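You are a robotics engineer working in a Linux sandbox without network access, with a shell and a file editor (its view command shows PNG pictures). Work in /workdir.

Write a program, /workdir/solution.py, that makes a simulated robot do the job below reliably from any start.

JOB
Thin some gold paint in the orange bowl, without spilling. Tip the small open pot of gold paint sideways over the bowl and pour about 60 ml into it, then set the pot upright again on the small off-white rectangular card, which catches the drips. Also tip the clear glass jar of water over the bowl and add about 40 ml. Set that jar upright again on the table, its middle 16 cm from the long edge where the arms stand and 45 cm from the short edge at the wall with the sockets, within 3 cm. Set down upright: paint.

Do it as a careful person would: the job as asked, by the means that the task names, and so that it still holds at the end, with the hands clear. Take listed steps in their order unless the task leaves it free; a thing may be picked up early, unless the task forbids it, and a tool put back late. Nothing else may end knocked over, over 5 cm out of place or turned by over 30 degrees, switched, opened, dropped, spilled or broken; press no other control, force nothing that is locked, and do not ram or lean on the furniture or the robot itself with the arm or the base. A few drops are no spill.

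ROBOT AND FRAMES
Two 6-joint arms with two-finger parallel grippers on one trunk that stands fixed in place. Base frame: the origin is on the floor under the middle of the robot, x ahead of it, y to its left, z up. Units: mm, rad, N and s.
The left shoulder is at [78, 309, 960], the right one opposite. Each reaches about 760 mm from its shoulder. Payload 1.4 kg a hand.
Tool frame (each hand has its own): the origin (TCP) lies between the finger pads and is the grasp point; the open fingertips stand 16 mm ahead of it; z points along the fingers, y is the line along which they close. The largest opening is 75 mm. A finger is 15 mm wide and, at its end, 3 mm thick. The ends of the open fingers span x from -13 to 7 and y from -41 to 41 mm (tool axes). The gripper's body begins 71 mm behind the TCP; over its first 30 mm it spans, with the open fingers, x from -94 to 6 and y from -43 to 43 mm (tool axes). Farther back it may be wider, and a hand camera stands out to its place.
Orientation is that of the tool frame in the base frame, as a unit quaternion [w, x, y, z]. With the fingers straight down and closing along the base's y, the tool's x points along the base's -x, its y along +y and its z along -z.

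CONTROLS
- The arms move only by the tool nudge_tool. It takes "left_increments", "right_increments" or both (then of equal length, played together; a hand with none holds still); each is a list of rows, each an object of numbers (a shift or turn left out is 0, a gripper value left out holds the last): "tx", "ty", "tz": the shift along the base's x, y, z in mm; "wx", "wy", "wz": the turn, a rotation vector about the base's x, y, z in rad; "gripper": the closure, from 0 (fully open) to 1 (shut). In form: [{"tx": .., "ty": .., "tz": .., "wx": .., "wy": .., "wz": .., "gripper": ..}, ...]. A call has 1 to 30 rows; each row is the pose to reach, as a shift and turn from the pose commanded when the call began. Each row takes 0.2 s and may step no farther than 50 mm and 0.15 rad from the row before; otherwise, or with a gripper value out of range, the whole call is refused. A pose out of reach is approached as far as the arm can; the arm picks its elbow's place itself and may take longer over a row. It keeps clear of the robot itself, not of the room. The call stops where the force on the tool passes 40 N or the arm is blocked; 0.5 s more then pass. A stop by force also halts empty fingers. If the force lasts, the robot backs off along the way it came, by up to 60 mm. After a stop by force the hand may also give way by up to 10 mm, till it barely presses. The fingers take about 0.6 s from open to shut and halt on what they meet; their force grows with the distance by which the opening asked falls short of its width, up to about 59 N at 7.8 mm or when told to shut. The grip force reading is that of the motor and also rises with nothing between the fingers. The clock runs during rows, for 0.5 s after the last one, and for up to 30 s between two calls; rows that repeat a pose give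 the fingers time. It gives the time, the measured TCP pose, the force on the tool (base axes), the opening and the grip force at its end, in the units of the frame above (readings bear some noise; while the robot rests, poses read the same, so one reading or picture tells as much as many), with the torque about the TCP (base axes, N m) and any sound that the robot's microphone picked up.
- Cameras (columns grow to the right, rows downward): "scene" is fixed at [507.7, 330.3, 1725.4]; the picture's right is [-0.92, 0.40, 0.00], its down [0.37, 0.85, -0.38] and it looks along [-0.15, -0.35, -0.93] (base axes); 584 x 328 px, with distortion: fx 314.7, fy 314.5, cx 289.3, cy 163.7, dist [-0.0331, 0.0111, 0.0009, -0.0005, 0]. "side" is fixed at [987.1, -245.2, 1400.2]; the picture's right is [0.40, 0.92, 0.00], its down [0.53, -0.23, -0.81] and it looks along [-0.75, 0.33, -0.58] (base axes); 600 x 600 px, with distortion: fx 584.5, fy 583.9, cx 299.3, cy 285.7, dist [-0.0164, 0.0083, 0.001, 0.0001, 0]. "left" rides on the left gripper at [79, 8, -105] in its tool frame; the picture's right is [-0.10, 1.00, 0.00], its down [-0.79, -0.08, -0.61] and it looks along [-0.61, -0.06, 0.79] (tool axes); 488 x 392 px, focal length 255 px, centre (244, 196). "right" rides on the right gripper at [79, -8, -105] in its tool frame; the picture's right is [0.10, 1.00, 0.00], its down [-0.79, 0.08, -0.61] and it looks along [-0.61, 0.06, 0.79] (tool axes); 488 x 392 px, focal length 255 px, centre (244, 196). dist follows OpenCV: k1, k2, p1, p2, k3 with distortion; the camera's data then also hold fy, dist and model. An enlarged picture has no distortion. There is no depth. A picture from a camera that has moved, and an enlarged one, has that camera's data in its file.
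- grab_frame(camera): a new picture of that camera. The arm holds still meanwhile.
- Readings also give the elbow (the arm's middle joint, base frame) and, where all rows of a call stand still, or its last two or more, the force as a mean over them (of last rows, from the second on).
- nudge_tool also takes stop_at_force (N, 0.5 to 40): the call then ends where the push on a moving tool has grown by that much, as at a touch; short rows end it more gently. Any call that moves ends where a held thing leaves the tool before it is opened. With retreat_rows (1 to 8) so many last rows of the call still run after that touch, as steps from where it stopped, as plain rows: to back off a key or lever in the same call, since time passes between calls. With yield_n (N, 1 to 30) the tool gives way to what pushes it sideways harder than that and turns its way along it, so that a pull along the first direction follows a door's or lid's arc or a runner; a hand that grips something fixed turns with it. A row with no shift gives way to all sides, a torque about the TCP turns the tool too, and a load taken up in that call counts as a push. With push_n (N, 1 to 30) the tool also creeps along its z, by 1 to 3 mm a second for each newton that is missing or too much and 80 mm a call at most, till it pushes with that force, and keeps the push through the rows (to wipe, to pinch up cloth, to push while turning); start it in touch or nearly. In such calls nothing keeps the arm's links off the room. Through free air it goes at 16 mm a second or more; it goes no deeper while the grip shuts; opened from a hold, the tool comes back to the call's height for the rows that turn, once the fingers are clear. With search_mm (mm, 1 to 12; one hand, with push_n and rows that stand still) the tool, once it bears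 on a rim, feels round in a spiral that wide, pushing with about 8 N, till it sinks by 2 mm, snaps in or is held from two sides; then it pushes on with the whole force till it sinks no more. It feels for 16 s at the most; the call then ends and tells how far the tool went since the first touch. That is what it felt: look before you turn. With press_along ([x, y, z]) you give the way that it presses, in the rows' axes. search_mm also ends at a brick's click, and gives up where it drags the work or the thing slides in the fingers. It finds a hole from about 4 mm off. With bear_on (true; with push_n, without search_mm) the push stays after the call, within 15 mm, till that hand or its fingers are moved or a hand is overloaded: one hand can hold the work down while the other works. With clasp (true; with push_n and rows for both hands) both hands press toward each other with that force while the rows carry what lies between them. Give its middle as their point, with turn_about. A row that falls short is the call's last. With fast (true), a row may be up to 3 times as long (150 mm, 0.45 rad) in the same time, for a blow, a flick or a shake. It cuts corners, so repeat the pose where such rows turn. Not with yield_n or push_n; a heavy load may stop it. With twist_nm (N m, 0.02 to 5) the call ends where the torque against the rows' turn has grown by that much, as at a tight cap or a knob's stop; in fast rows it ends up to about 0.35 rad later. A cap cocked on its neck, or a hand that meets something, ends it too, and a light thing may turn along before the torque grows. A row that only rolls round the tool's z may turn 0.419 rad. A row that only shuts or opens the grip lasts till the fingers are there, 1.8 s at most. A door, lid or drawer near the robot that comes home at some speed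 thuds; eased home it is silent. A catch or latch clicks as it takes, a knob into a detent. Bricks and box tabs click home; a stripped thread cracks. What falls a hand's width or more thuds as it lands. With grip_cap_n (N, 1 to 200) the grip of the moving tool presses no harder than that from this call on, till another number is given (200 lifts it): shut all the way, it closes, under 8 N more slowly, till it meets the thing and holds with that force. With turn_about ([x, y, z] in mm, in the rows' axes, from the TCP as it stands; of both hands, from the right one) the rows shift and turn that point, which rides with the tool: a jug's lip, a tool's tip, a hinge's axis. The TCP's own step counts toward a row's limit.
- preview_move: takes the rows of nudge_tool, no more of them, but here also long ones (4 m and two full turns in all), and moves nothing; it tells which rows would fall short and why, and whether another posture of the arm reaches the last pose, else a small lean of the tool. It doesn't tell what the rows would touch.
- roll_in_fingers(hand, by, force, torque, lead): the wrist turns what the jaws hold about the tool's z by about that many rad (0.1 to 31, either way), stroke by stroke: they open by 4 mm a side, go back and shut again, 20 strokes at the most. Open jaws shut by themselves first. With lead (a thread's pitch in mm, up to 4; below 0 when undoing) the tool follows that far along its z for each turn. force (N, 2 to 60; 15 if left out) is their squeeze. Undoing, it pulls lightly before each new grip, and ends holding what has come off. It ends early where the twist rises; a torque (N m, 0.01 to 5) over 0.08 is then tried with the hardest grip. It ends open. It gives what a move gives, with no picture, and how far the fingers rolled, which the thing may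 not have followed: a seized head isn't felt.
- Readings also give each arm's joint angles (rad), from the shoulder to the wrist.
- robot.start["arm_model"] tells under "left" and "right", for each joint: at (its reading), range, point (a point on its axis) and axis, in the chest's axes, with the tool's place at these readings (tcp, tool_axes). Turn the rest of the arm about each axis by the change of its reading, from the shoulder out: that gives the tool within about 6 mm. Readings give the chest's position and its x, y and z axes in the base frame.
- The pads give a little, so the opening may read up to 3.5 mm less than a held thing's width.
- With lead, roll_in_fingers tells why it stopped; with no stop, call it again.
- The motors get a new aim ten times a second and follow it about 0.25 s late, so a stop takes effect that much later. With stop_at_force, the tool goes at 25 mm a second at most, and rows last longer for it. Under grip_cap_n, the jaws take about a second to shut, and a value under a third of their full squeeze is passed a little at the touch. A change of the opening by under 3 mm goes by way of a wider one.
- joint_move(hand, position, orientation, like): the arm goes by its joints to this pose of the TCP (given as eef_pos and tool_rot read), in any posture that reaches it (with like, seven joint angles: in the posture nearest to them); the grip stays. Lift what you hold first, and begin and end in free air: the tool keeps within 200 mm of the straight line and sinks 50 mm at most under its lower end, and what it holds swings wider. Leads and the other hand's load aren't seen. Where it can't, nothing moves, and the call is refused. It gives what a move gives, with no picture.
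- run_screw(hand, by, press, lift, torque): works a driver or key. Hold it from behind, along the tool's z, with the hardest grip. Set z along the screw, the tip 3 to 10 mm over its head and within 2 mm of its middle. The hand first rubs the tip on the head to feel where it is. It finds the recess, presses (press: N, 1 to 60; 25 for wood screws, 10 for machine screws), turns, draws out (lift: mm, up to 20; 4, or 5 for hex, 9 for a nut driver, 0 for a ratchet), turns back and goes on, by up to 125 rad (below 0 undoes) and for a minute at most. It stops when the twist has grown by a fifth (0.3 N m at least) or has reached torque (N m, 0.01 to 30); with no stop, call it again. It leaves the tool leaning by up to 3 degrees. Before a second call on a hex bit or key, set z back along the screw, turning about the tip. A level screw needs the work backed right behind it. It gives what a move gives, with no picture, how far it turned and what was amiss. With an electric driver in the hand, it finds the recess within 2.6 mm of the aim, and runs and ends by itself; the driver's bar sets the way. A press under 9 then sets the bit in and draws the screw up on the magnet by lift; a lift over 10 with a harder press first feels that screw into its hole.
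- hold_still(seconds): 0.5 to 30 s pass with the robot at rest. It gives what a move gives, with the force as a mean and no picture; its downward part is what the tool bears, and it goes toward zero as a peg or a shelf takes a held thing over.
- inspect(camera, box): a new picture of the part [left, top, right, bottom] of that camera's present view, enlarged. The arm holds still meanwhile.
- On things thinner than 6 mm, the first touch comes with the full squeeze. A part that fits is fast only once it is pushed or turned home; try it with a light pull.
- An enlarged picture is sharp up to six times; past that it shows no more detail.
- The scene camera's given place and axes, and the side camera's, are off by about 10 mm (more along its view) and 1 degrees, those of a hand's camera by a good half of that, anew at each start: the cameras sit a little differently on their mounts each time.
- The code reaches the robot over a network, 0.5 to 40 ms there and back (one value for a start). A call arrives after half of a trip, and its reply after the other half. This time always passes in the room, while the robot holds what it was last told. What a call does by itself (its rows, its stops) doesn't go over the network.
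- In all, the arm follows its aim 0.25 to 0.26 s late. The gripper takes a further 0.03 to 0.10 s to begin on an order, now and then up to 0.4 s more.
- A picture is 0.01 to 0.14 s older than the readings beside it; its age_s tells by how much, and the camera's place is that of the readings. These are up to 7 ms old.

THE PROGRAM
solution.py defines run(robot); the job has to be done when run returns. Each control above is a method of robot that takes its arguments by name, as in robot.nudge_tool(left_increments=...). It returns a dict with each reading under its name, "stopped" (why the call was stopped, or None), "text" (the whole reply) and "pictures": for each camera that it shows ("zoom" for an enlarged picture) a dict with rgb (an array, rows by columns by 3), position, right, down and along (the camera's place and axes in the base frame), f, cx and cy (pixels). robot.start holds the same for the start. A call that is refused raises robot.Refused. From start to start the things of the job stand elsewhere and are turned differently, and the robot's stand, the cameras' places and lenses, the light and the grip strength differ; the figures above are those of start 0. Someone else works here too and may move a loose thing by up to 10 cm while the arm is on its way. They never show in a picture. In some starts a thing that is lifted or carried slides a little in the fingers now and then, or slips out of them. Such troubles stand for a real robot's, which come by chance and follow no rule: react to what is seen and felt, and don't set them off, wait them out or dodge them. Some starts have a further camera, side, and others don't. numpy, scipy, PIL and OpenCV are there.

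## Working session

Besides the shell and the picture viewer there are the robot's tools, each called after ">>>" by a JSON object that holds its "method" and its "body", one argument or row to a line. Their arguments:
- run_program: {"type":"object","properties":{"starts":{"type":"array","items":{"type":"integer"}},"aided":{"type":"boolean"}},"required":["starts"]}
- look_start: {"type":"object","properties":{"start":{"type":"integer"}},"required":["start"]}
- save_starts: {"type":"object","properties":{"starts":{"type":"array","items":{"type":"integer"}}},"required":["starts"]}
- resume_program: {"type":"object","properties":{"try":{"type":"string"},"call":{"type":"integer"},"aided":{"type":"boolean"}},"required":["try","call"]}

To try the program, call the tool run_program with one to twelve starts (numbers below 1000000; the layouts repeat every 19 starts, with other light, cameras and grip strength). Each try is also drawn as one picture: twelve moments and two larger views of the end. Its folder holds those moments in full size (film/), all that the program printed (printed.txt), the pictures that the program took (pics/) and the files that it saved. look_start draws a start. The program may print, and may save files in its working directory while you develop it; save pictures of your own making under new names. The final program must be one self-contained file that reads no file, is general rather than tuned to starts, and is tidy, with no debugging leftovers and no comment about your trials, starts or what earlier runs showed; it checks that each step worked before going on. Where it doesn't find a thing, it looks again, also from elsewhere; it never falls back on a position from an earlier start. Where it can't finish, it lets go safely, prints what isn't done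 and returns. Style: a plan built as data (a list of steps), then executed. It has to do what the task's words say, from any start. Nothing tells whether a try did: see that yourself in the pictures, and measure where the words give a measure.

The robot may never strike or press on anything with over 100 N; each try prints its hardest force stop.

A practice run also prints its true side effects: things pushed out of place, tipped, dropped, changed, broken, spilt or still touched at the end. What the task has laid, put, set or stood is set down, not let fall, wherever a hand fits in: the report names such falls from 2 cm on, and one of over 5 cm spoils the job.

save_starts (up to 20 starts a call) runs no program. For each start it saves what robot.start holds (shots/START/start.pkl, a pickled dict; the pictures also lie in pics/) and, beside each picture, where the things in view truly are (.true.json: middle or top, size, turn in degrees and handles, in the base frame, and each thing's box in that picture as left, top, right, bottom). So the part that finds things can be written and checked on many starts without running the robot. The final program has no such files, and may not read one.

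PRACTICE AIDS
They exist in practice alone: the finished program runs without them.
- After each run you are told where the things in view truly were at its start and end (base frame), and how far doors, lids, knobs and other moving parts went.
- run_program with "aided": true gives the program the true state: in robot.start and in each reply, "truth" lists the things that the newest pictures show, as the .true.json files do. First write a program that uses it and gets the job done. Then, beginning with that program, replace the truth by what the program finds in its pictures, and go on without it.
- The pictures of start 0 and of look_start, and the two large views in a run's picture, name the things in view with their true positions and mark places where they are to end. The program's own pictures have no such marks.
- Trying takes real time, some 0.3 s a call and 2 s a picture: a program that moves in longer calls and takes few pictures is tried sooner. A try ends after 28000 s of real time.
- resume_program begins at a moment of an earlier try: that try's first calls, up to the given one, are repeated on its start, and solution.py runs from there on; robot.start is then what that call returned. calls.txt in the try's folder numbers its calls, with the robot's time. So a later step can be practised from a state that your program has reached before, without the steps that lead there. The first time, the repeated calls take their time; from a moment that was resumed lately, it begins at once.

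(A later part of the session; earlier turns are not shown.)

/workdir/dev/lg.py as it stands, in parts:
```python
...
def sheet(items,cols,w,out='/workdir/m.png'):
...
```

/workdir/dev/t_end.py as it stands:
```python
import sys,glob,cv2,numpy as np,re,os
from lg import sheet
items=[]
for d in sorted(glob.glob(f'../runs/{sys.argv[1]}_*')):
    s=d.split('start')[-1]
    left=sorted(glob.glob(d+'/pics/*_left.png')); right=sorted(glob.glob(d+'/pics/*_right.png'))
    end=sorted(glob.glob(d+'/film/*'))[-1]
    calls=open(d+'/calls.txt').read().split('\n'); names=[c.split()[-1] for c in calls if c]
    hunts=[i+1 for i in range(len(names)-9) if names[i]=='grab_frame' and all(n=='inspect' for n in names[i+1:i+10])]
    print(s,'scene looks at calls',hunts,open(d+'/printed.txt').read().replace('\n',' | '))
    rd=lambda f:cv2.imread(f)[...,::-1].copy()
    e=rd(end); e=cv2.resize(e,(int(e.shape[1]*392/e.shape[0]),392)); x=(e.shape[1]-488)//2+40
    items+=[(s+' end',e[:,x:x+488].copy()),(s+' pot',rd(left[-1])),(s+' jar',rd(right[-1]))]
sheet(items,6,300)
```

```bash
cd /workdir; sed -n 900,1440p solution.py
```

```text
    @staticmethod
    def balls(arm, pose):
        """Centres and radii of balls that cover the hand and what it holds."""
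        held = np.zeros((0, 3)) if arm.load is None else arm.load.pose.apply(arm.load.thing.hull())
        return pose.apply(np.vstack([Room.HAND[:, :3], held])), np.r_[Room.HAND[:, 3], np.zeros(len(held))]

    def clearance(self, arm, pose, joints, spared):
        """The least room that the arm has at this pose: to things, the wall, the robot's body and its joints' ends."""
        camera = arm.chain.forward(joints).apply(self.CAMERA)
        gaps = [2 + 200 * max(arm.chain.margin(joints), 0),
                np.linalg.norm(np.maximum(camera[[0, 2]] - self.BEAM_EDGE, 0)) - self.BEAM_ROOM,
                np.linalg.norm((camera - arm.foot)[:2]) - self.SHOULDER_ROOM]
        centres, radii = self.balls(arm, pose)
        if self.wall is not None:
            gaps.append(((centres - self.wall.point) @ self.wall.inward - radii).min())
        for thing, place in self.places.items():
            if thing not in spared:
                aside = np.linalg.norm((centres - place.p)[:, :2], axis=1) - thing.radius
                above = centres[:, 2] - TABLE_Z - thing.height
                gaps.append((np.hypot(aside.clip(0), above.clip(0)) - radii).min())
        return min(gaps)

    def choose(self, arm, options, spared=()):
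        """Of the options, each a choice, its poses and its price, the choice that is roomiest for its price."""
        best, least = None, np.inf
        for choice, poses, price in sorted(options, key=lambda option: option[2]):
            path = arm.solve(poses) if price < least else None
            if path is not None:
                room = min(self.clearance(arm, pose, joints, (CARD, *spared)) for pose, joints in zip(poses, path))
                if room > 1 and np.exp(-room / 15) + price < least:
                    best, least = choice, np.exp(-room / 15) + price
        if best is None:
            raise Trouble(f"the {arm.side} arm has no room")
        return best

    def route(self, arm, goal):
        """Rows to the goal: straight there, or up, across and down."""
        start = arm.pose
        options = []
        for price, extra in ((0, None), (0.03, 0), (0.06, 35), (0.09, 75)):
            corners = [start, goal]
            if extra is not None:
                top = max(start.p[2], goal.p[2]) + extra
                corners[1:1] = [end.shifted((top - end.p[2]) * UP) for end in corners if top > end.p[2] + 1]
            rows = [row for a, b in zip(corners, corners[1:]) for row in arm.between(a, b)]
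            options.append((rows, [row for row in rows if np.linalg.norm(row.p - start.p) > 15] or rows[-1:], price))
        return self.choose(arm, options)

    def overlook(self, arm, place):
        """A pose from which the empty hand's camera looks down on the place, clear of the fingers."""
        options = []
        for pitch in (0, 9, 18, 28, 38):
            for turn in (0, -25, 25):
                axes = hand_axes(bearing(place - arm.foot) + turn * DEG, pitch * DEG)
                pose = Pose(at_height(place, 40) - axes @ (arm.lens.p + 285 * np.array([-0.34, 0, 0.94])), axes)
                options.append((pose, [pose], abs(pitch - 16) / 150 + abs(turn) / 250))
        return self.choose(arm, options)

    def grasp_azimuth(self, arm, vessel, place, grasp):
        """The side from which the hand best takes the vessel at a place, or leaves it there."""
        options = []
        for turn in range(-80, 81, 8):
            azimuth = bearing(place - arm.foot) + turn * DEG
            pose = standing(place, azimuth) @ grasp
            poses = [backed(pose, 75).shifted(50 * UP), backed(pose, 75), backed(pose, 35), pose,
                     pose.shifted(CARRY_HEIGHT * UP)]
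            options.append((azimuth, poses, 0.25 * (turn * DEG) ** 2))
        beneath = [thing for thing, pose in self.places.items() if apart(pose.p, place) < thing.radius / 2]
        return self.choose(arm, options, (vessel, *beneath))

    def beside_bowl(self, arm):
        """A pose with the held vessel upright, from which the hand's camera sees the whole bowl."""
        bowl, options = self.places[BOWL].p, []
        for turn in range(-48, 49, 16):
            for side in (-1, 1):
                azimuth = bearing(bowl - arm.foot) + turn * DEG
                pose = arm.holding(standing(bowl + rotation(azimuth * UP) @ [-40, 95 * side, 0], azimuth, CARRY_HEIGHT))
                way = arm.pose.offset_to(pose)
                price = np.linalg.norm(way[:3]) / 1500 + np.linalg.norm(way[3:]) / 6 + apart(pose.p, arm.foot) / 600
                options.append((pose, [pose], price))
        return self.choose(arm, options)

    def tipped(self, arm, pouring, stance, tilt):
        """The tool's pose with the held vessel's lip over the bowl, tipped by tilt."""
        azimuth, aside = stance
        toward = heading(azimuth + aside)
        axes = rotation(tilt * np.cross(UP, toward)) @ rotation(azimuth * UP)
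        lip = axes @ (pouring.lip * heading(aside) + arm.load.thing.height * UP)
        pose = arm.holding(Pose(self.places[BOWL].p + pouring.lead * toward - lip, axes))
        centres, radii = self.balls(arm, pose)
        room = np.interp(tilt, np.array([0, 45, 62]) * DEG, [30, 22, 15])
        return pose.shifted((TABLE_Z + BOWL.height + room - (centres[:, 2] - radii).min()) * UP)

    def cut_off(self, arm, pouring, stance, start):
        """Rows that tip the held vessel briskly back from a tilt, and lift it without stretching the arm."""
        lift = 25 * UP - 9 * heading(bearing(self.places[BOWL].p - arm.foot))
        rows = np.linspace((start, 0), (LOOK_TILT, 1), 1 + round((start - LOOK_TILT) / (5.5 * DEG)))[1:]
        return [self.tipped(arm, pouring, stance, tilt).shifted(part * lift) for tilt, part in rows]

    def stance(self, arm, pouring):
        """The hand's azimuth for a pour, and how far aside from that the vessel tips.

        The farther aside, the easier the reach, but the nearer the stream comes to the lower finger.
        """
        options = []
        for turn in range(-60, 61, 12):
            for aside in (-45, 45, -54, 54, -63, 63, -72, 72):
                stance = bearing(self.places[BOWL].p - arm.foot) + turn * DEG, aside * DEG
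                poses = [self.tipped(arm, pouring, stance, part * pouring.tilt) for part in (0, 0.4, 0.75, 1.08)]
                poses += self.cut_off(arm, pouring, stance, 1.04 * pouring.tilt)
                options.append((stance, poses, 0.2 * (turn * DEG) ** 2 + (abs(aside) - 45) ** 2 / 700))
        return self.choose(arm, options, (BOWL,))


# ---------------------------------------------------------------- the job

class Pouring(NamedTuple):
    """How a vessel is poured."""
    side: str
    vessel: Thing
    amount: float       # ml
    weights: tuple      # N, before and after the pour
    lip: float          # the mouth's radius
    lead: float         # how far the lip is held past the bowl's middle
    tilt: float         # the tilt that lets the amount out
    ml_per_tilt: float
    rate: float         # rad/s of tipping
    hold: float         # s at the full tilt; none for a thin liquid, whose waning stream would run down the wall
    again: float        # ml that a second pour to the same tilt lets out
    gauge: Callable     # reads a level, in ml, that rises by what is poured

    def let_out(self, tilt):
        """The millilitres to be expected if this tilt is reached."""
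        return self.amount + (tilt - self.tilt) * self.ml_per_tilt

    def topped_up(self, total):
        """The further pour that brings the amount to this total."""
        return self._replace(amount=total, tilt=self.tilt + (total - self.again - self.amount) / self.ml_per_tilt,
                             lead=self.lead + TOP_UP_LEAD)


JAR_SPOT = {"front": 160.0, "wall": 450.0}
TOP_UP_LEAD = 12.0
HIGHEST_HOLD = GRASP.p[2] + 13


class Job:
    """The steps of the job. Each checks its work and raises Trouble if it has not worked."""

    def __init__(self, robot):
        self.robot = robot
        self.calibration = Calibration()
        self.arms = {side: Arm(robot, side, self.calibration) for side in ("left", "right")}
        self.room = Room()
        self.table = None
        self.lean = np.zeros(6)
        self.doubted = {}           # by thing: the place at which a low view last missed it
        self.taken_from = {}        # by vessel: where it first stood
        self.level_before = {}      # by vessel: its gauge's reading before the pour
        self.expected = {}          # by vessel: the ml that its tilts so far should have let out

    # moving and looking

    def travel(self, arm, goal):
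        arm.follow(self.room.route(arm, goal))

    def park(self, arm):
        azimuth = {"left": 50, "right": -35}[arm.side] * DEG
        if arm.load is None:
            goal = Pose(at_height(arm.foot + 265 * heading(azimuth), 270), hand_axes(azimuth, 15 * DEG))
        else:
            goal = arm.holding(standing(arm.foot + 380 * heading(azimuth / 3), azimuth / 3, 150))
        if np.linalg.norm(goal.p - arm.pose.p) > 30:
            self.travel(arm, goal)

    def scene(self):
        """A sharp top view from the scene camera, with the arms out of the way."""
        for arm in self.arms.values():
            self.park(arm)
        whole = View(self.robot.grab_frame(camera="scene")["pictures"]["scene"])
        corners = [np.array([i, j]) * 0.324 * whole.size for i in range(3) for j in range(3)]
        boxes = [np.r_[corner, corner + 0.352 * whole.size].astype(int).tolist() for corner in corners]
        top = top_view(whole, [View(self.robot.inspect(camera="scene", box=box)["pictures"]["zoom"]) for box in boxes])
        return top.placed(top.pose.moved(self.lean))

    def look_down(self, arm, place):
        self.travel(arm, self.room.overlook(arm, place))
        return arm.look(self.table)

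    def note(self, view, things):
        """Enter those of the things that the view shows anywhere on the table."""
        for thing in things:
            found = search(view, thing, self.room.spots())
            if found is not None:
                self.room.places[thing] = found

    def hunt(self, thing):
        """Look for a thing that is not where it was: from above, then along the table with the free hands."""
        held = [arm.load.thing for arm in self.arms.values() if arm.load is not None]
        top = self.scene()
        self.room.places.pop(thing, None)
        self.note(top, [other for other in THINGS if other not in held])
        front = self.room.front
        along = np.cross(UP, front.inward)
        for arm in self.arms.values():
            for aside in (-200, 0, 200):
                if thing not in self.room.places and arm.load is None:
                    reach = (arm.foot - front.point) @ along + aside
                    self.note(self.look_down(arm, front.point + 130 * front.inward + reach * along), [thing])
            self.park(arm)
        if thing not in self.room.places:
            raise Trouble(f"the {thing.name} is nowhere to be seen")

    def spot(self, view, thing):
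        """The thing's pose in the view, at its known place or within a push from there, or None."""
        before = self.room.places[thing]
        near = fit(view, thing.parts, before, on_table(thing), 21)
        if near.score > thing.proof and apart(near.pose.p, before.p) < 14:
            return near.pose
        return search(view, thing, self.room.spots(before.p, 140))

    def glimpse(self, view, thing):
        """The thing's pose in a low view, or None if it seems to have been moved. Each place is doubted only once."""
        before = self.room.places[thing]
        near = fit(view, thing.parts, before, on_table(thing), 21)
        if near.score > 0.85 * thing.proof and apart(near.pose.p, before.p) < 14:
            return near.pose
        if thing in self.doubted and apart(self.doubted[thing].p, before.p) < 6:
            return before
        self.doubted[thing] = before
        return None

    def locate(self, arm, thing):
        """Hold the empty hand over the thing and fix its place. Gives the view."""
        for _ in range(4):
            if thing not in self.room.places:
                self.hunt(thing)
            place = self.room.places[thing].p
            view = self.look_down(arm, place)
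            found = self.spot(view, thing)
            if found is None:
                self.hunt(thing)
                continue
            self.room.places[thing] = found
            if apart(found.p, place) < 45:
                return view
        raise Trouble(f"the {thing.name} does not stay where it is seen")

    def check_hold(self, arm):
        """Make sure of the held vessel and of how it sits. Gives the view past it."""
        view = arm.look(self.table)
        if arm.grips(arm.load.thing):
            arm.look_at_load()
        if not self.holds_well(arm):
            raise Trouble(f"the {arm.load.thing.name} has slipped in the fingers")
        return arm.past_load(view)

    @staticmethod
    def holds_well(arm):
        return arm.grips(arm.load.thing) and arm.load.pose.inverse().p[2] < HIGHEST_HOLD

    # handling

    def tip(self, arm, pouring, stance, start, end, rate, weight=None):
        """Take the held vessel gently from one tilt to another, with its lip over the bowl."""
        count = max(2, int(np.ceil(abs(end - start) / rate / arm.ROW_TIME)))
        tilts = start + (end - start) * eased(count)
        arm.follow([self.room.tipped(arm, pouring, stance, tilt) for tilt in tilts], weight)

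    def check_bowl(self, view):
        """Bring the bowl's place up to date. It must not have been moved."""
        found = self.spot(view, BOWL) or self.glimpse(view, BOWL)
        before = self.room.places.pop(BOWL)
        if found is not None:
            self.room.places[BOWL] = found
        if found is None or apart(found.p, before.p) > 14:
            raise Trouble("the bowl seems to have been moved")

    def gauge_bowl(self, arm):
        """The millilitres in the bowl, seen past the held vessel."""
        self.travel(arm, self.room.beside_bowl(arm))
        view = self.check_hold(arm)
        return bowl_content(view, fit(view, BOWL.parts, self.room.places[BOWL], on_table(BOWL), 6).pose)

    def gauge_jar(self, arm):
        """The millilitres in the held jar, counted below zero, so that they rise with a pour as the bowl's do."""
        view = self.check_hold(arm)
        return -jar_content(view, arm.held)

    def aim_at_bowl(self, arm, pouring):
        """Hold the vessel over the bowl, tipped as far as it stays dry. Gives the stance."""
        stance = self.room.stance(arm, pouring)
        self.travel(arm, self.room.tipped(arm, pouring, stance, 0))
        arm.make_up_lag(0.5)
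        self.tip(arm, pouring, stance, 0, LOOK_TILT, 18 * DEG)
        self.check_bowl(self.check_hold(arm))
        return stance

    def let_flow(self, arm, pouring):
        """Tip in one go, so that the stream leaves the lip cleanly, and back. Gives the hand's farthest pose."""
        stance = self.aim_at_bowl(arm, pouring)
        arm.make_up_lag(0.7)
        self.tip(arm, pouring, stance, LOOK_TILT, BRINK_TILT, 8 * DEG)
        asked = pouring.tilt + np.clip(BRINK_TILT - arm.held.tilt, -3 * DEG, 3 * DEG)
        way_back = self.room.cut_off(arm, pouring, stance, asked)
        if arm.solve(way_back) is None:
            raise Trouble(f"the {arm.side} arm could not tip the {pouring.vessel.name} back")
        self.tip(arm, pouring, stance, BRINK_TILT, asked, pouring.rate, pouring.weights[1])
        if pouring.hold:
            arm.wait(pouring.hold)
        farthest, self.expected[pouring.vessel] = arm.pose, pouring.let_out(arm.held.tilt)
        arm.follow(way_back)
        arm.wait(2)
        self.hold_upright(arm)
        arm.wait(3)
        return farthest

    def hold_upright(self, arm):
        arm.go(arm.holding(standing(arm.held.apply(GRASP.p), bearing(arm.held.R[:, 0]), CARRY_HEIGHT)), speed=60)

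    def lower(self, arm, place, azimuth, floor):
        """Stand the held vessel on the place and take the hand away."""
        for height, lag_share in ((12, 0.3), (0, 0.6)):
            arm.make_up_lag(lag_share)
            arm.go(arm.holding(standing(place, azimuth, floor + height)), speed=25)
        self.release(arm)

    def release(self, arm):
        arm.bear(0.0)
        if arm.load is not None:
            self.room.places[arm.load.thing] = standing(arm.held.p, 0)
        arm.load = None
        arm.grip(0.0)
        arm.trim *= 0
        arm.go(backed(arm.pose, 75), speed=40)

    def jar_spot(self):
        """The place for the jar, measured from the table's two edges."""
        edges = (self.room.front, JAR_SPOT["front"]), (self.room.wall, JAR_SPOT["wall"])
        return at_height(sum((edge.point @ edge.inward + distance * self.calibration.scale) * edge.inward
                             for edge, distance in edges), 0)

    # steps

    def survey(self):
        """Map the table, and find its long edge and the things on it."""
        top = self.scene()
        lean = TableMap(top).lean([arm.first_view for arm in self.arms.values()])
        self.lean = self.lean + lean
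        top = top.placed(top.pose.moved(lean))
        self.table = TableMap(top)
        turns = np.arange(-12, 12.1, 0.5) * DEG
        self.room.front = table_edge(top, at_height((380, -100), 0), heading(0), 190, 900, turns)
        if self.room.front is None:
            raise Trouble("the table's long edge is not to be seen")
        self.note(top, THINGS)

    def find_wall(self):
        """Find the table's short edge with the right hand's camera; two views must agree."""
        arm, front = self.arms["right"], self.room.front
        inward = np.cross(UP, front.inward)
        arm.look(self.table)
        seen = []
        for azimuth, back in ((-65, 90), (-50, 110), (-75, 50), (-40, 70)):
            beside = front.point + ((arm.foot - front.point) @ inward - back) * inward
            self.travel(arm, Pose(at_height(beside + 80 * front.inward, 235), hand_axes(azimuth * DEG, 25 * DEG)))
            edge = table_edge(arm.look(self.table), beside + 110 * front.inward - 300 * inward, inward, 220, 190, [0])
            if edge is not None:
                for other in seen:
                    if abs((edge.point - other.point) @ inward) < 18:
                        self.room.wall = Edge((edge.point + other.point) / 2, inward)
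                        return self.park(arm)
                seen.append(edge)
        raise Trouble("the table's short edge is not to be seen")

    def find_bowl(self, side):
        self.locate(self.arms[side], BOWL)

    def pick_up(self, pouring):
        """Take the vessel from the side, watching it on the way, unless it is held already."""
        arm, vessel = self.arms[pouring.side], pouring.vessel
        if arm.load is not None:
            return
        self.locate(arm, vessel)
        place = self.room.places[vessel].p
        azimuth = self.room.grasp_azimuth(arm, vessel, place, GRASP)
        across = np.cross(UP, heading(azimuth))
        self.travel(arm, backed(standing(place, azimuth, 15) @ GRASP, 75))
        for distance, lag_share in ((50, 0.0), (28, 0.7), (0, 0.7)):
            found = self.glimpse(arm.look(self.table), vessel)
            if found is None:
                raise Trouble(f"the {vessel.name} seems to have been moved")
            place = place + 0.7 * np.clip((found.p - place) @ across, -4, 4) * across
            arm.make_up_lag(lag_share)
            arm.go(backed(standing(place, azimuth) @ GRASP, distance), speed=35)
        arm.grip(1.0)
        if not arm.grips(vessel):
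            raise Trouble(f"the fingers have not closed on the {vessel.name}")
        local = arm.pose.inverse() @ standing(place, azimuth)
        arm.load = Load(vessel, local.shifted([0, -local.apply(GRASP.p)[1], 0]))
        self.taken_from.setdefault(vessel, self.room.places.pop(vessel).p)
        self.check_hold(arm)
        arm.trim *= 0
        arm.bear(pouring.weights[vessel in self.expected])
        arm.go(arm.holding(standing(place, azimuth, CARRY_HEIGHT)), speed=60)
        self.check_hold(arm)

    def next_pour(self, pouring, poured):
        """The pour that is still due, or None. A top-up goes by the mean of what the level and the tilts tell."""
        if pouring.vessel not in self.expected:
            return pouring
        expected = self.expected[pouring.vessel]
        missing = pouring.amount - (max(poured, pouring.amount / 2) + expected) / 2
        return pouring.topped_up(expected + missing) if missing > pouring.amount / 8 else None

    def pour(self, pouring):
        """Pour, read the level, and top up while too much is missing."""
        self.pick_up(pouring)
        arm, vessel = self.arms[pouring.side], pouring.vessel
        if BOWL not in self.room.places:
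            self.hunt(BOWL)
        level = pouring.gauge(self, arm)
        poured = level - self.level_before.setdefault(vessel, level)
        for _ in range(3):
            due = self.next_pour(pouring, poured)
            if due is None:
                break
            farthest = self.let_flow(arm, due)
            poured = pouring.gauge(self, arm) - self.level_before[vessel]
            self.expected[vessel] = due.let_out((farthest @ arm.load.pose).tilt)
        print(f"The level shows about {poured:.0f} ml poured from the {vessel.name}.")
        if poured < pouring.amount / 2:
            raise Trouble("too little has reached the bowl")

    def set_down(self, pouring, support):
        """Stand the vessel on the support, or without one on the jar's spot, and look where it has come to stand."""
        self.pick_up(pouring)
        arm, vessel = self.arms[pouring.side], pouring.vessel
        floor = 0 if support is None else support.height
        for _ in range(4):
            if support is not None and support not in self.room.places:
                self.hunt(support)
            place = self.jar_spot() if support is None else self.room.places[support].p
            azimuth = self.room.grasp_azimuth(arm, vessel, place, arm.load.pose.inverse())
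            arm.trim *= 0
            if support is None:
                break
            self.travel(arm, arm.holding(standing(place - 65 * heading(azimuth), azimuth, CARRY_HEIGHT)))
            if self.glimpse(self.check_hold(arm), support) is not None:
                break
            self.hunt(support)
        else:
            raise Trouble(f"the {support.name} does not stay where it is seen")
        self.travel(arm, arm.holding(standing(place, azimuth, floor + 30)))
        self.check_hold(arm)
        self.lower(arm, place, azimuth, floor)
        view = self.locate(arm, vessel)
        if support is not None:
            self.room.places[support] = self.spot(view, support) or self.room.places[support]
            place = self.room.places[support].p
        if apart(self.room.places[vessel].p, place) > 14:
            raise Trouble(f"the {vessel.name} does not stand on its place")

    def rest(self, side):
        self.park(self.arms[side])

    # when a step has not worked

    def put_back(self, arm):
        place = self.taken_from[arm.load.thing]
        azimuth = self.room.grasp_azimuth(arm, arm.load.thing, place, arm.load.pose.inverse())
        self.travel(arm, arm.holding(standing(place, azimuth, 30)))
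        self.lower(arm, place, azimuth, 0)

    def recover(self):
        """Hold a vessel upright, or put it back if the hold is poor; open a low, empty hand and draw it back."""
        for arm in self.arms.values():
            arm.wait(0.5)
            arm.trim *= 0
            if arm.load is not None and arm.read("finger_gap") > 25:
                self.hold_upright(arm)
                if not self.holds_well(arm):
                    self.put_back(arm)
            elif arm.load is not None or arm.pose.p[2] < TABLE_Z + 90:
                self.release(arm)

    def let_go(self):
        """Stand held vessels back where they were taken from, and take the hands away."""
        for arm in self.arms.values():
            if arm.load is not None:
                self.put_back(arm)
            self.park(arm)


PAINT = Pouring("left", POT, amount=60, weights=(3.2, 2.5), lip=21, lead=12, tilt=81.2 * DEG, ml_per_tilt=2.6 / DEG,
                rate=8 * DEG, hold=5, again=0, gauge=Job.gauge_bowl)
WATER = Pouring("right", JAR, amount=40, weights=(3.0, 2.6), lip=32, lead=10, tilt=72.6 * DEG, ml_per_tilt=4.0 / DEG,
                rate=24 * DEG, hold=0, again=9, gauge=Job.gauge_jar)
PLAN = [
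    ("look over the table", Job.survey),
    ("find the table's short edge", Job.find_wall),
    ("find the bowl for the paint", Job.find_bowl, "left"),
    ("pick up the paint pot", Job.pick_up, PAINT),
    ("pour 60 ml of paint into the bowl", Job.pour, PAINT),
    ("set the paint pot on the card", Job.set_down, PAINT, CARD),
    ("take the left hand away", Job.rest, "left"),
    ("find the bowl for the water", Job.find_bowl, "right"),
    ("pick up the water jar", Job.pick_up, WATER),
    ("pour 40 ml of water into the bowl", Job.pour, WATER),
    ("set the water jar on its spot", Job.set_down, WATER, None),
    ("take the right hand away", Job.rest, "right"),
]
ATTEMPTS = 6


def attempt(job, name, step, *arguments):
    """Run a step and tell whether it has worked. A computation that fails on its data counts as a failed step."""
    try:
        step(job, *arguments)
        return True
    except (Trouble, job.robot.Refused, ArithmeticError, LookupError, ValueError, cv2.error) as trouble:
        print(f"Trouble in the step '{name}': {trouble}.")
        return False


def run(robot):
    job = Job(robot)
    for index, step in enumerate(PLAN):
        for _ in range(ATTEMPTS):
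            if attempt(job, *step):
                break
            attempt(job, "recover", Job.recover)
        else:
            attempt(job, "let go", Job.let_go)
            print("Not done: " + "; ".join(name for name, *_ in PLAN[index:]) + ".")
            return
    print("Done.")
```

```bash
cd /workdir/dev; python3 t_end.py 042; ls -la ../m.png
```

```text
175 scene looks at calls [3] The level shows about 68 ml poured from the paint pot. | Trouble in the step 'pick up the water jar': the right arm stopped short: stopped in row 8 (right hand): the held thing left the tool; the commanded pose is now the measured one. | The level shows about 40 ml poured from the water jar. | Done. | 
176 scene looks at calls [3] The level shows about 66 ml poured from the paint pot. | The level shows about 39 ml poured from the water jar. | Done. | 
177 scene looks at calls [3] The level shows about 55 ml poured from the paint pot. | The level shows about 45 ml poured from the water jar. | Done. | 
178 scene looks at calls [3] The level shows about 66 ml poured from the paint pot. | The level shows about 38 ml poured from the water jar. | Done. | 
179 scene looks at calls [3] The level shows about 55 ml poured from the paint pot. | The level shows about 50 ml poured from the water jar. | Done. | 
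180 scene looks at calls [3] The level shows about 64 ml poured from the paint pot. | The level shows about 40 ml poured from the water jar. | Done. | 
181 scene looks at calls [3] The level shows about 62 ml poured from the paint pot. | The level shows about 41 ml poured from the water jar. | Done. | 
182 scene looks at calls [3] The level shows about 54 ml poured from the paint pot. | The level shows about 43 ml poured from the water jar. | Done. | 
183 scene looks at calls [3] The level shows about 60 ml poured from the paint pot. | The level shows about 41 ml poured from the water jar. | Done. | 
184 scene looks at calls [3, 23, 73] The level shows about 55 ml poured from the paint pot. | The level shows about 39 ml poured from the water jar. | Done. | 
-rw-r--r-- 1 agent agent 3382145 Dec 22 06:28 ../m.png
```

View /workdir/m.png

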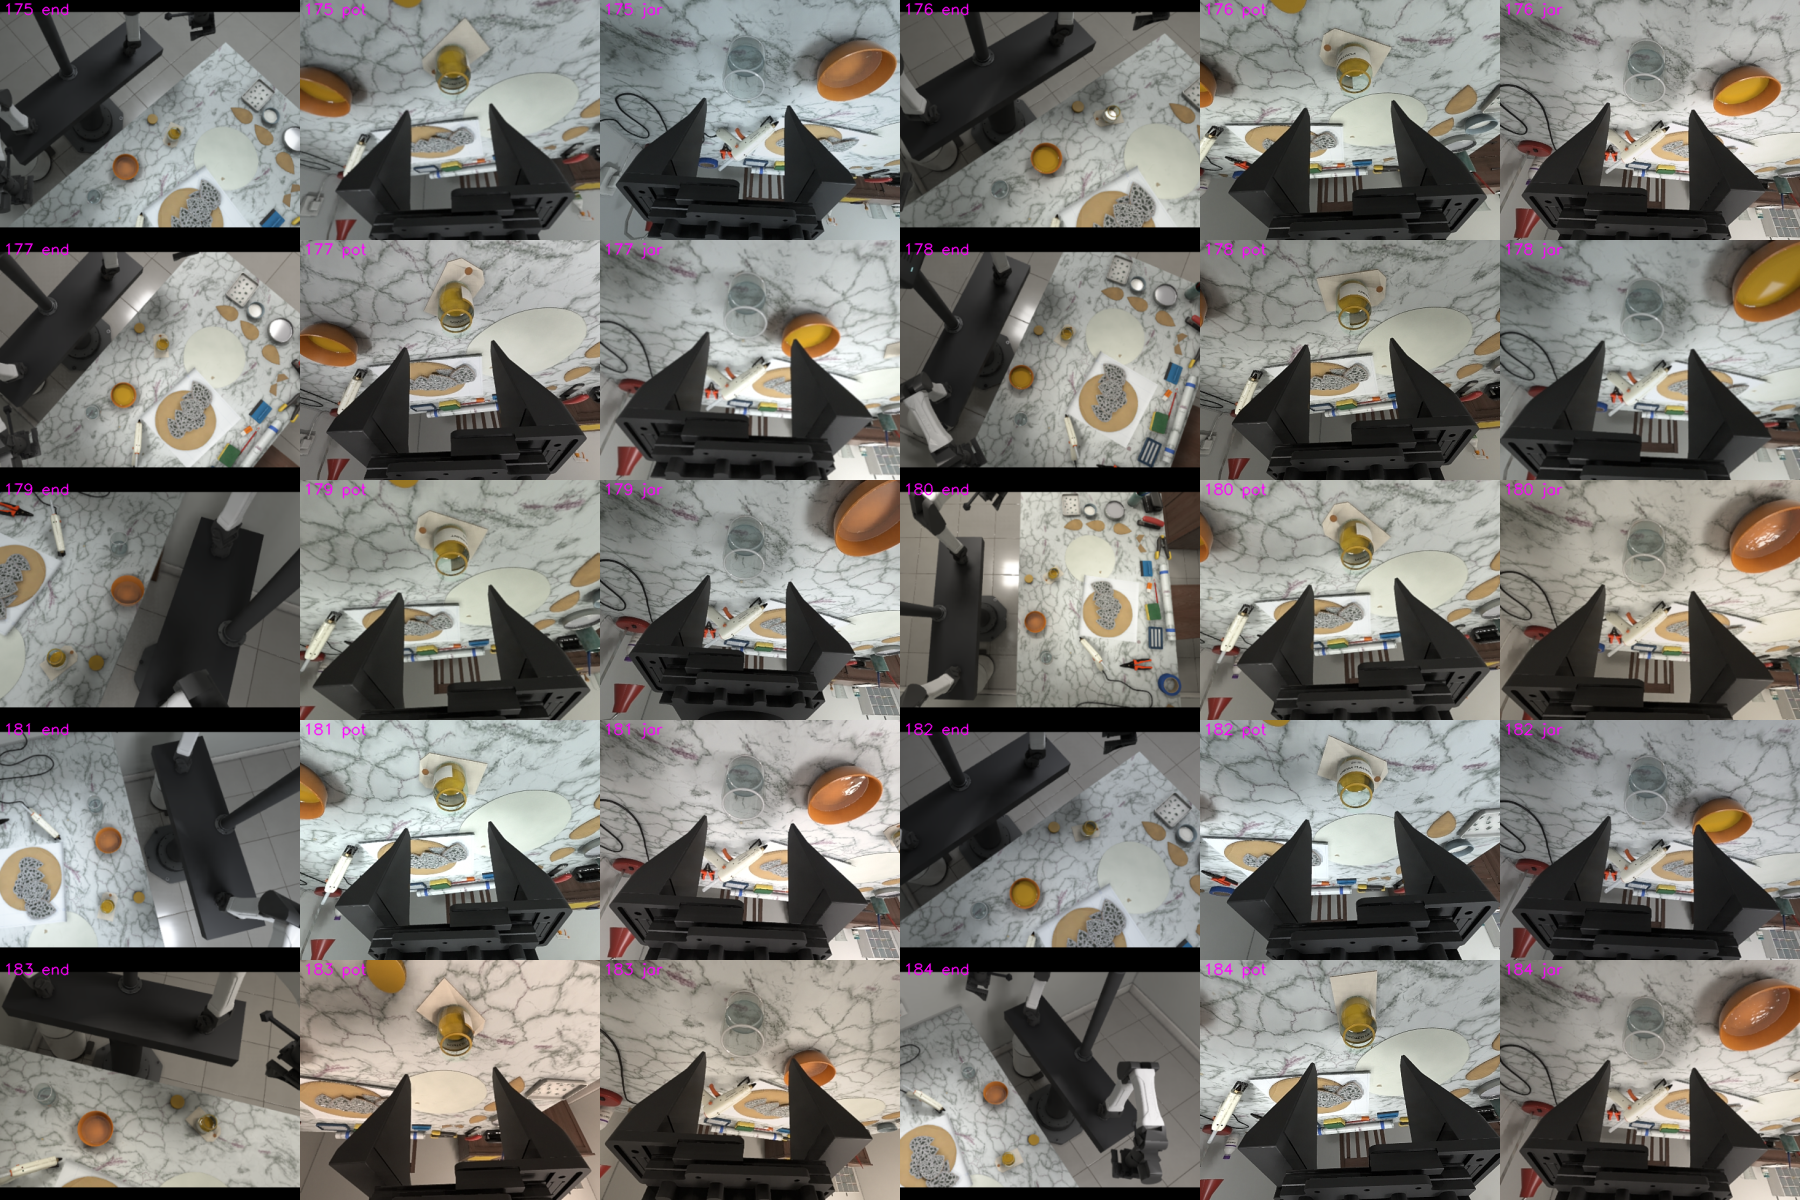

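```bash
cd /workdir/dev; cat t_mix.py; echo ------; cat lg.py; echo -----; ls ../runs | tail -30; ls ../runs/042_*175* ; ls ../runs/042_*175*/pics | tail -50; cat log.txt | tail -40
```

```text
from lg import *
import sys
items=[]
for run in sys.argv[1:]:
    L=load(run)
    pick=[i for i,l in enumerate(L) if l.get('tool') is not None and l['side']=='right' and l['load'] and 'pour' in l['tag'] and 'pick_up' not in l['tag']]
    for i in pick[-1:]:
        l=L[i]; v=l['view']; c=at_height(l['places']['bowl'][0],30); u,w=v.project(c); h=int(70*v.f/np.linalg.norm(c-v.pose.p))
        items.append((f'{run} {i}',cv2.getRectSubPix(v.rgb,(2*h,2*h),(float(u),float(w)))))
sheet(items,6,230)
------
import pickle, numpy as np, cv2
from core import *
def mkview(d):
    v=View.__new__(View); v.__dict__.update(d); v.pose=Pose(*d['pose'])
    if v.free is None: v.free=np.ones(v.rgb.shape[:2],bool)
    elif v.free.ndim==1: v.free=np.unpackbits(v.free)[:v.rgb.shape[0]*v.rgb.shape[1]].reshape(v.rgb.shape[:2])>0
    return v
def load(run):
    L=pickle.load(open(f'/workdir/runs/{run}/log.pkl','rb'))
    for l in L:
        if 'view' in l: l['view']=mkview(l['view'])
        if l.get('tool') is not None: l['tool']=Pose(*l['tool'])
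    return L
def dots(im,uv,col=(255,0,0),r=12):
    for u,v in np.asarray(uv).reshape(-1,2):
        if abs(u)<5000 and abs(v)<5000: cv2.circle(im,(int(round(u*16)),int(round(v*16))),r,col,-1,cv2.LINE_AA,4)
def sheet(items,cols,w,out='/workdir/m.png'):
    ims=[]
    for t,im in items:
        im=cv2.resize(im,(w,int(im.shape[0]*w/im.shape[1])),interpolation=cv2.INTER_AREA if w<im.shape[1] else cv2.INTER_CUBIC)
        if im.ndim==2: im=np.repeat(im[...,None],3,-1)
        cv2.putText(im,str(t),(3,14),0,0.5,(255,0,255),1,cv2.LINE_AA); ims.append(im)
    rows=[]
    for i in range(0,len(ims),cols):
        r=ims[i:i+cols]; H=max(a.shape[0] for a in r); R=np.zeros((H,w*cols,3),np.uint8)
        for j,a in enumerate(r): R[:a.shape[0],j*w:(j+1)*w]=a
        rows.append(R)
    cv2.imwrite(out,np.vstack(rows)[...,::-1])
-----
038_start157
039_start44
040_start165
040_start166
040_start167
040_start168
040_start169
040_start170
040_start171
040_start172
040_start173
040_start174
041_start0
041_start12
041_start13
041_start14
041_start16
041_start18
041_start3
041_start9
042_start175
042_start176
042_start177
042_start178
042_start179
042_start180
042_start181
042_start182
042_start183
042_start184
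calls.txt
film
film.png
pics
printed.txt
solution.py
083_left.json
083_left.png
087_right.json
087_right.png
090_right.json
090_right.png
092_right.json
092_right.png
095_right.json
095_right.png
097_right.json
097_right.png
100_right.json
100_right.png
101_zoom.json
101_zoom.png
112_right.json
112_right.png
114_right.json
114_right.png
117_right.json
117_right.png
119_right.json
119_right.png
122_right.json
122_right.png
123_zoom.json
123_zoom.png
127_right.json
127_right.png
128_zoom.json
128_zoom.png
129_right.json
129_right.png
130_zoom.json
130_zoom.png
133_right.json
133_right.png
134_zoom.json
134_zoom.png
143_right.json
143_right.png
144_zoom.json
144_zoom.png
146_right.json
146_right.png
147_zoom.json
147_zoom.png
155_right.json
155_right.png
```

```bash
cd /workdir/dev; cat > t_pale.py <<'E'
import glob,cv2,numpy as np,sys
from lg import sheet
items=[]
for s in sys.argv[1:]:
    d=glob.glob(f'../runs/*_start{s}')[-1]
    fs=sorted(glob.glob(d+'/pics/*_right.png'))
    for f in [fs[0]]+fs[-5:]:
        items.append((s+' '+f.split('/')[-1][:3],cv2.imread(f)[...,::-1].copy()))
sheet(items,6,310)
E
python3 t_pale.py 175 176 180 182
```

```text
(no output)
```

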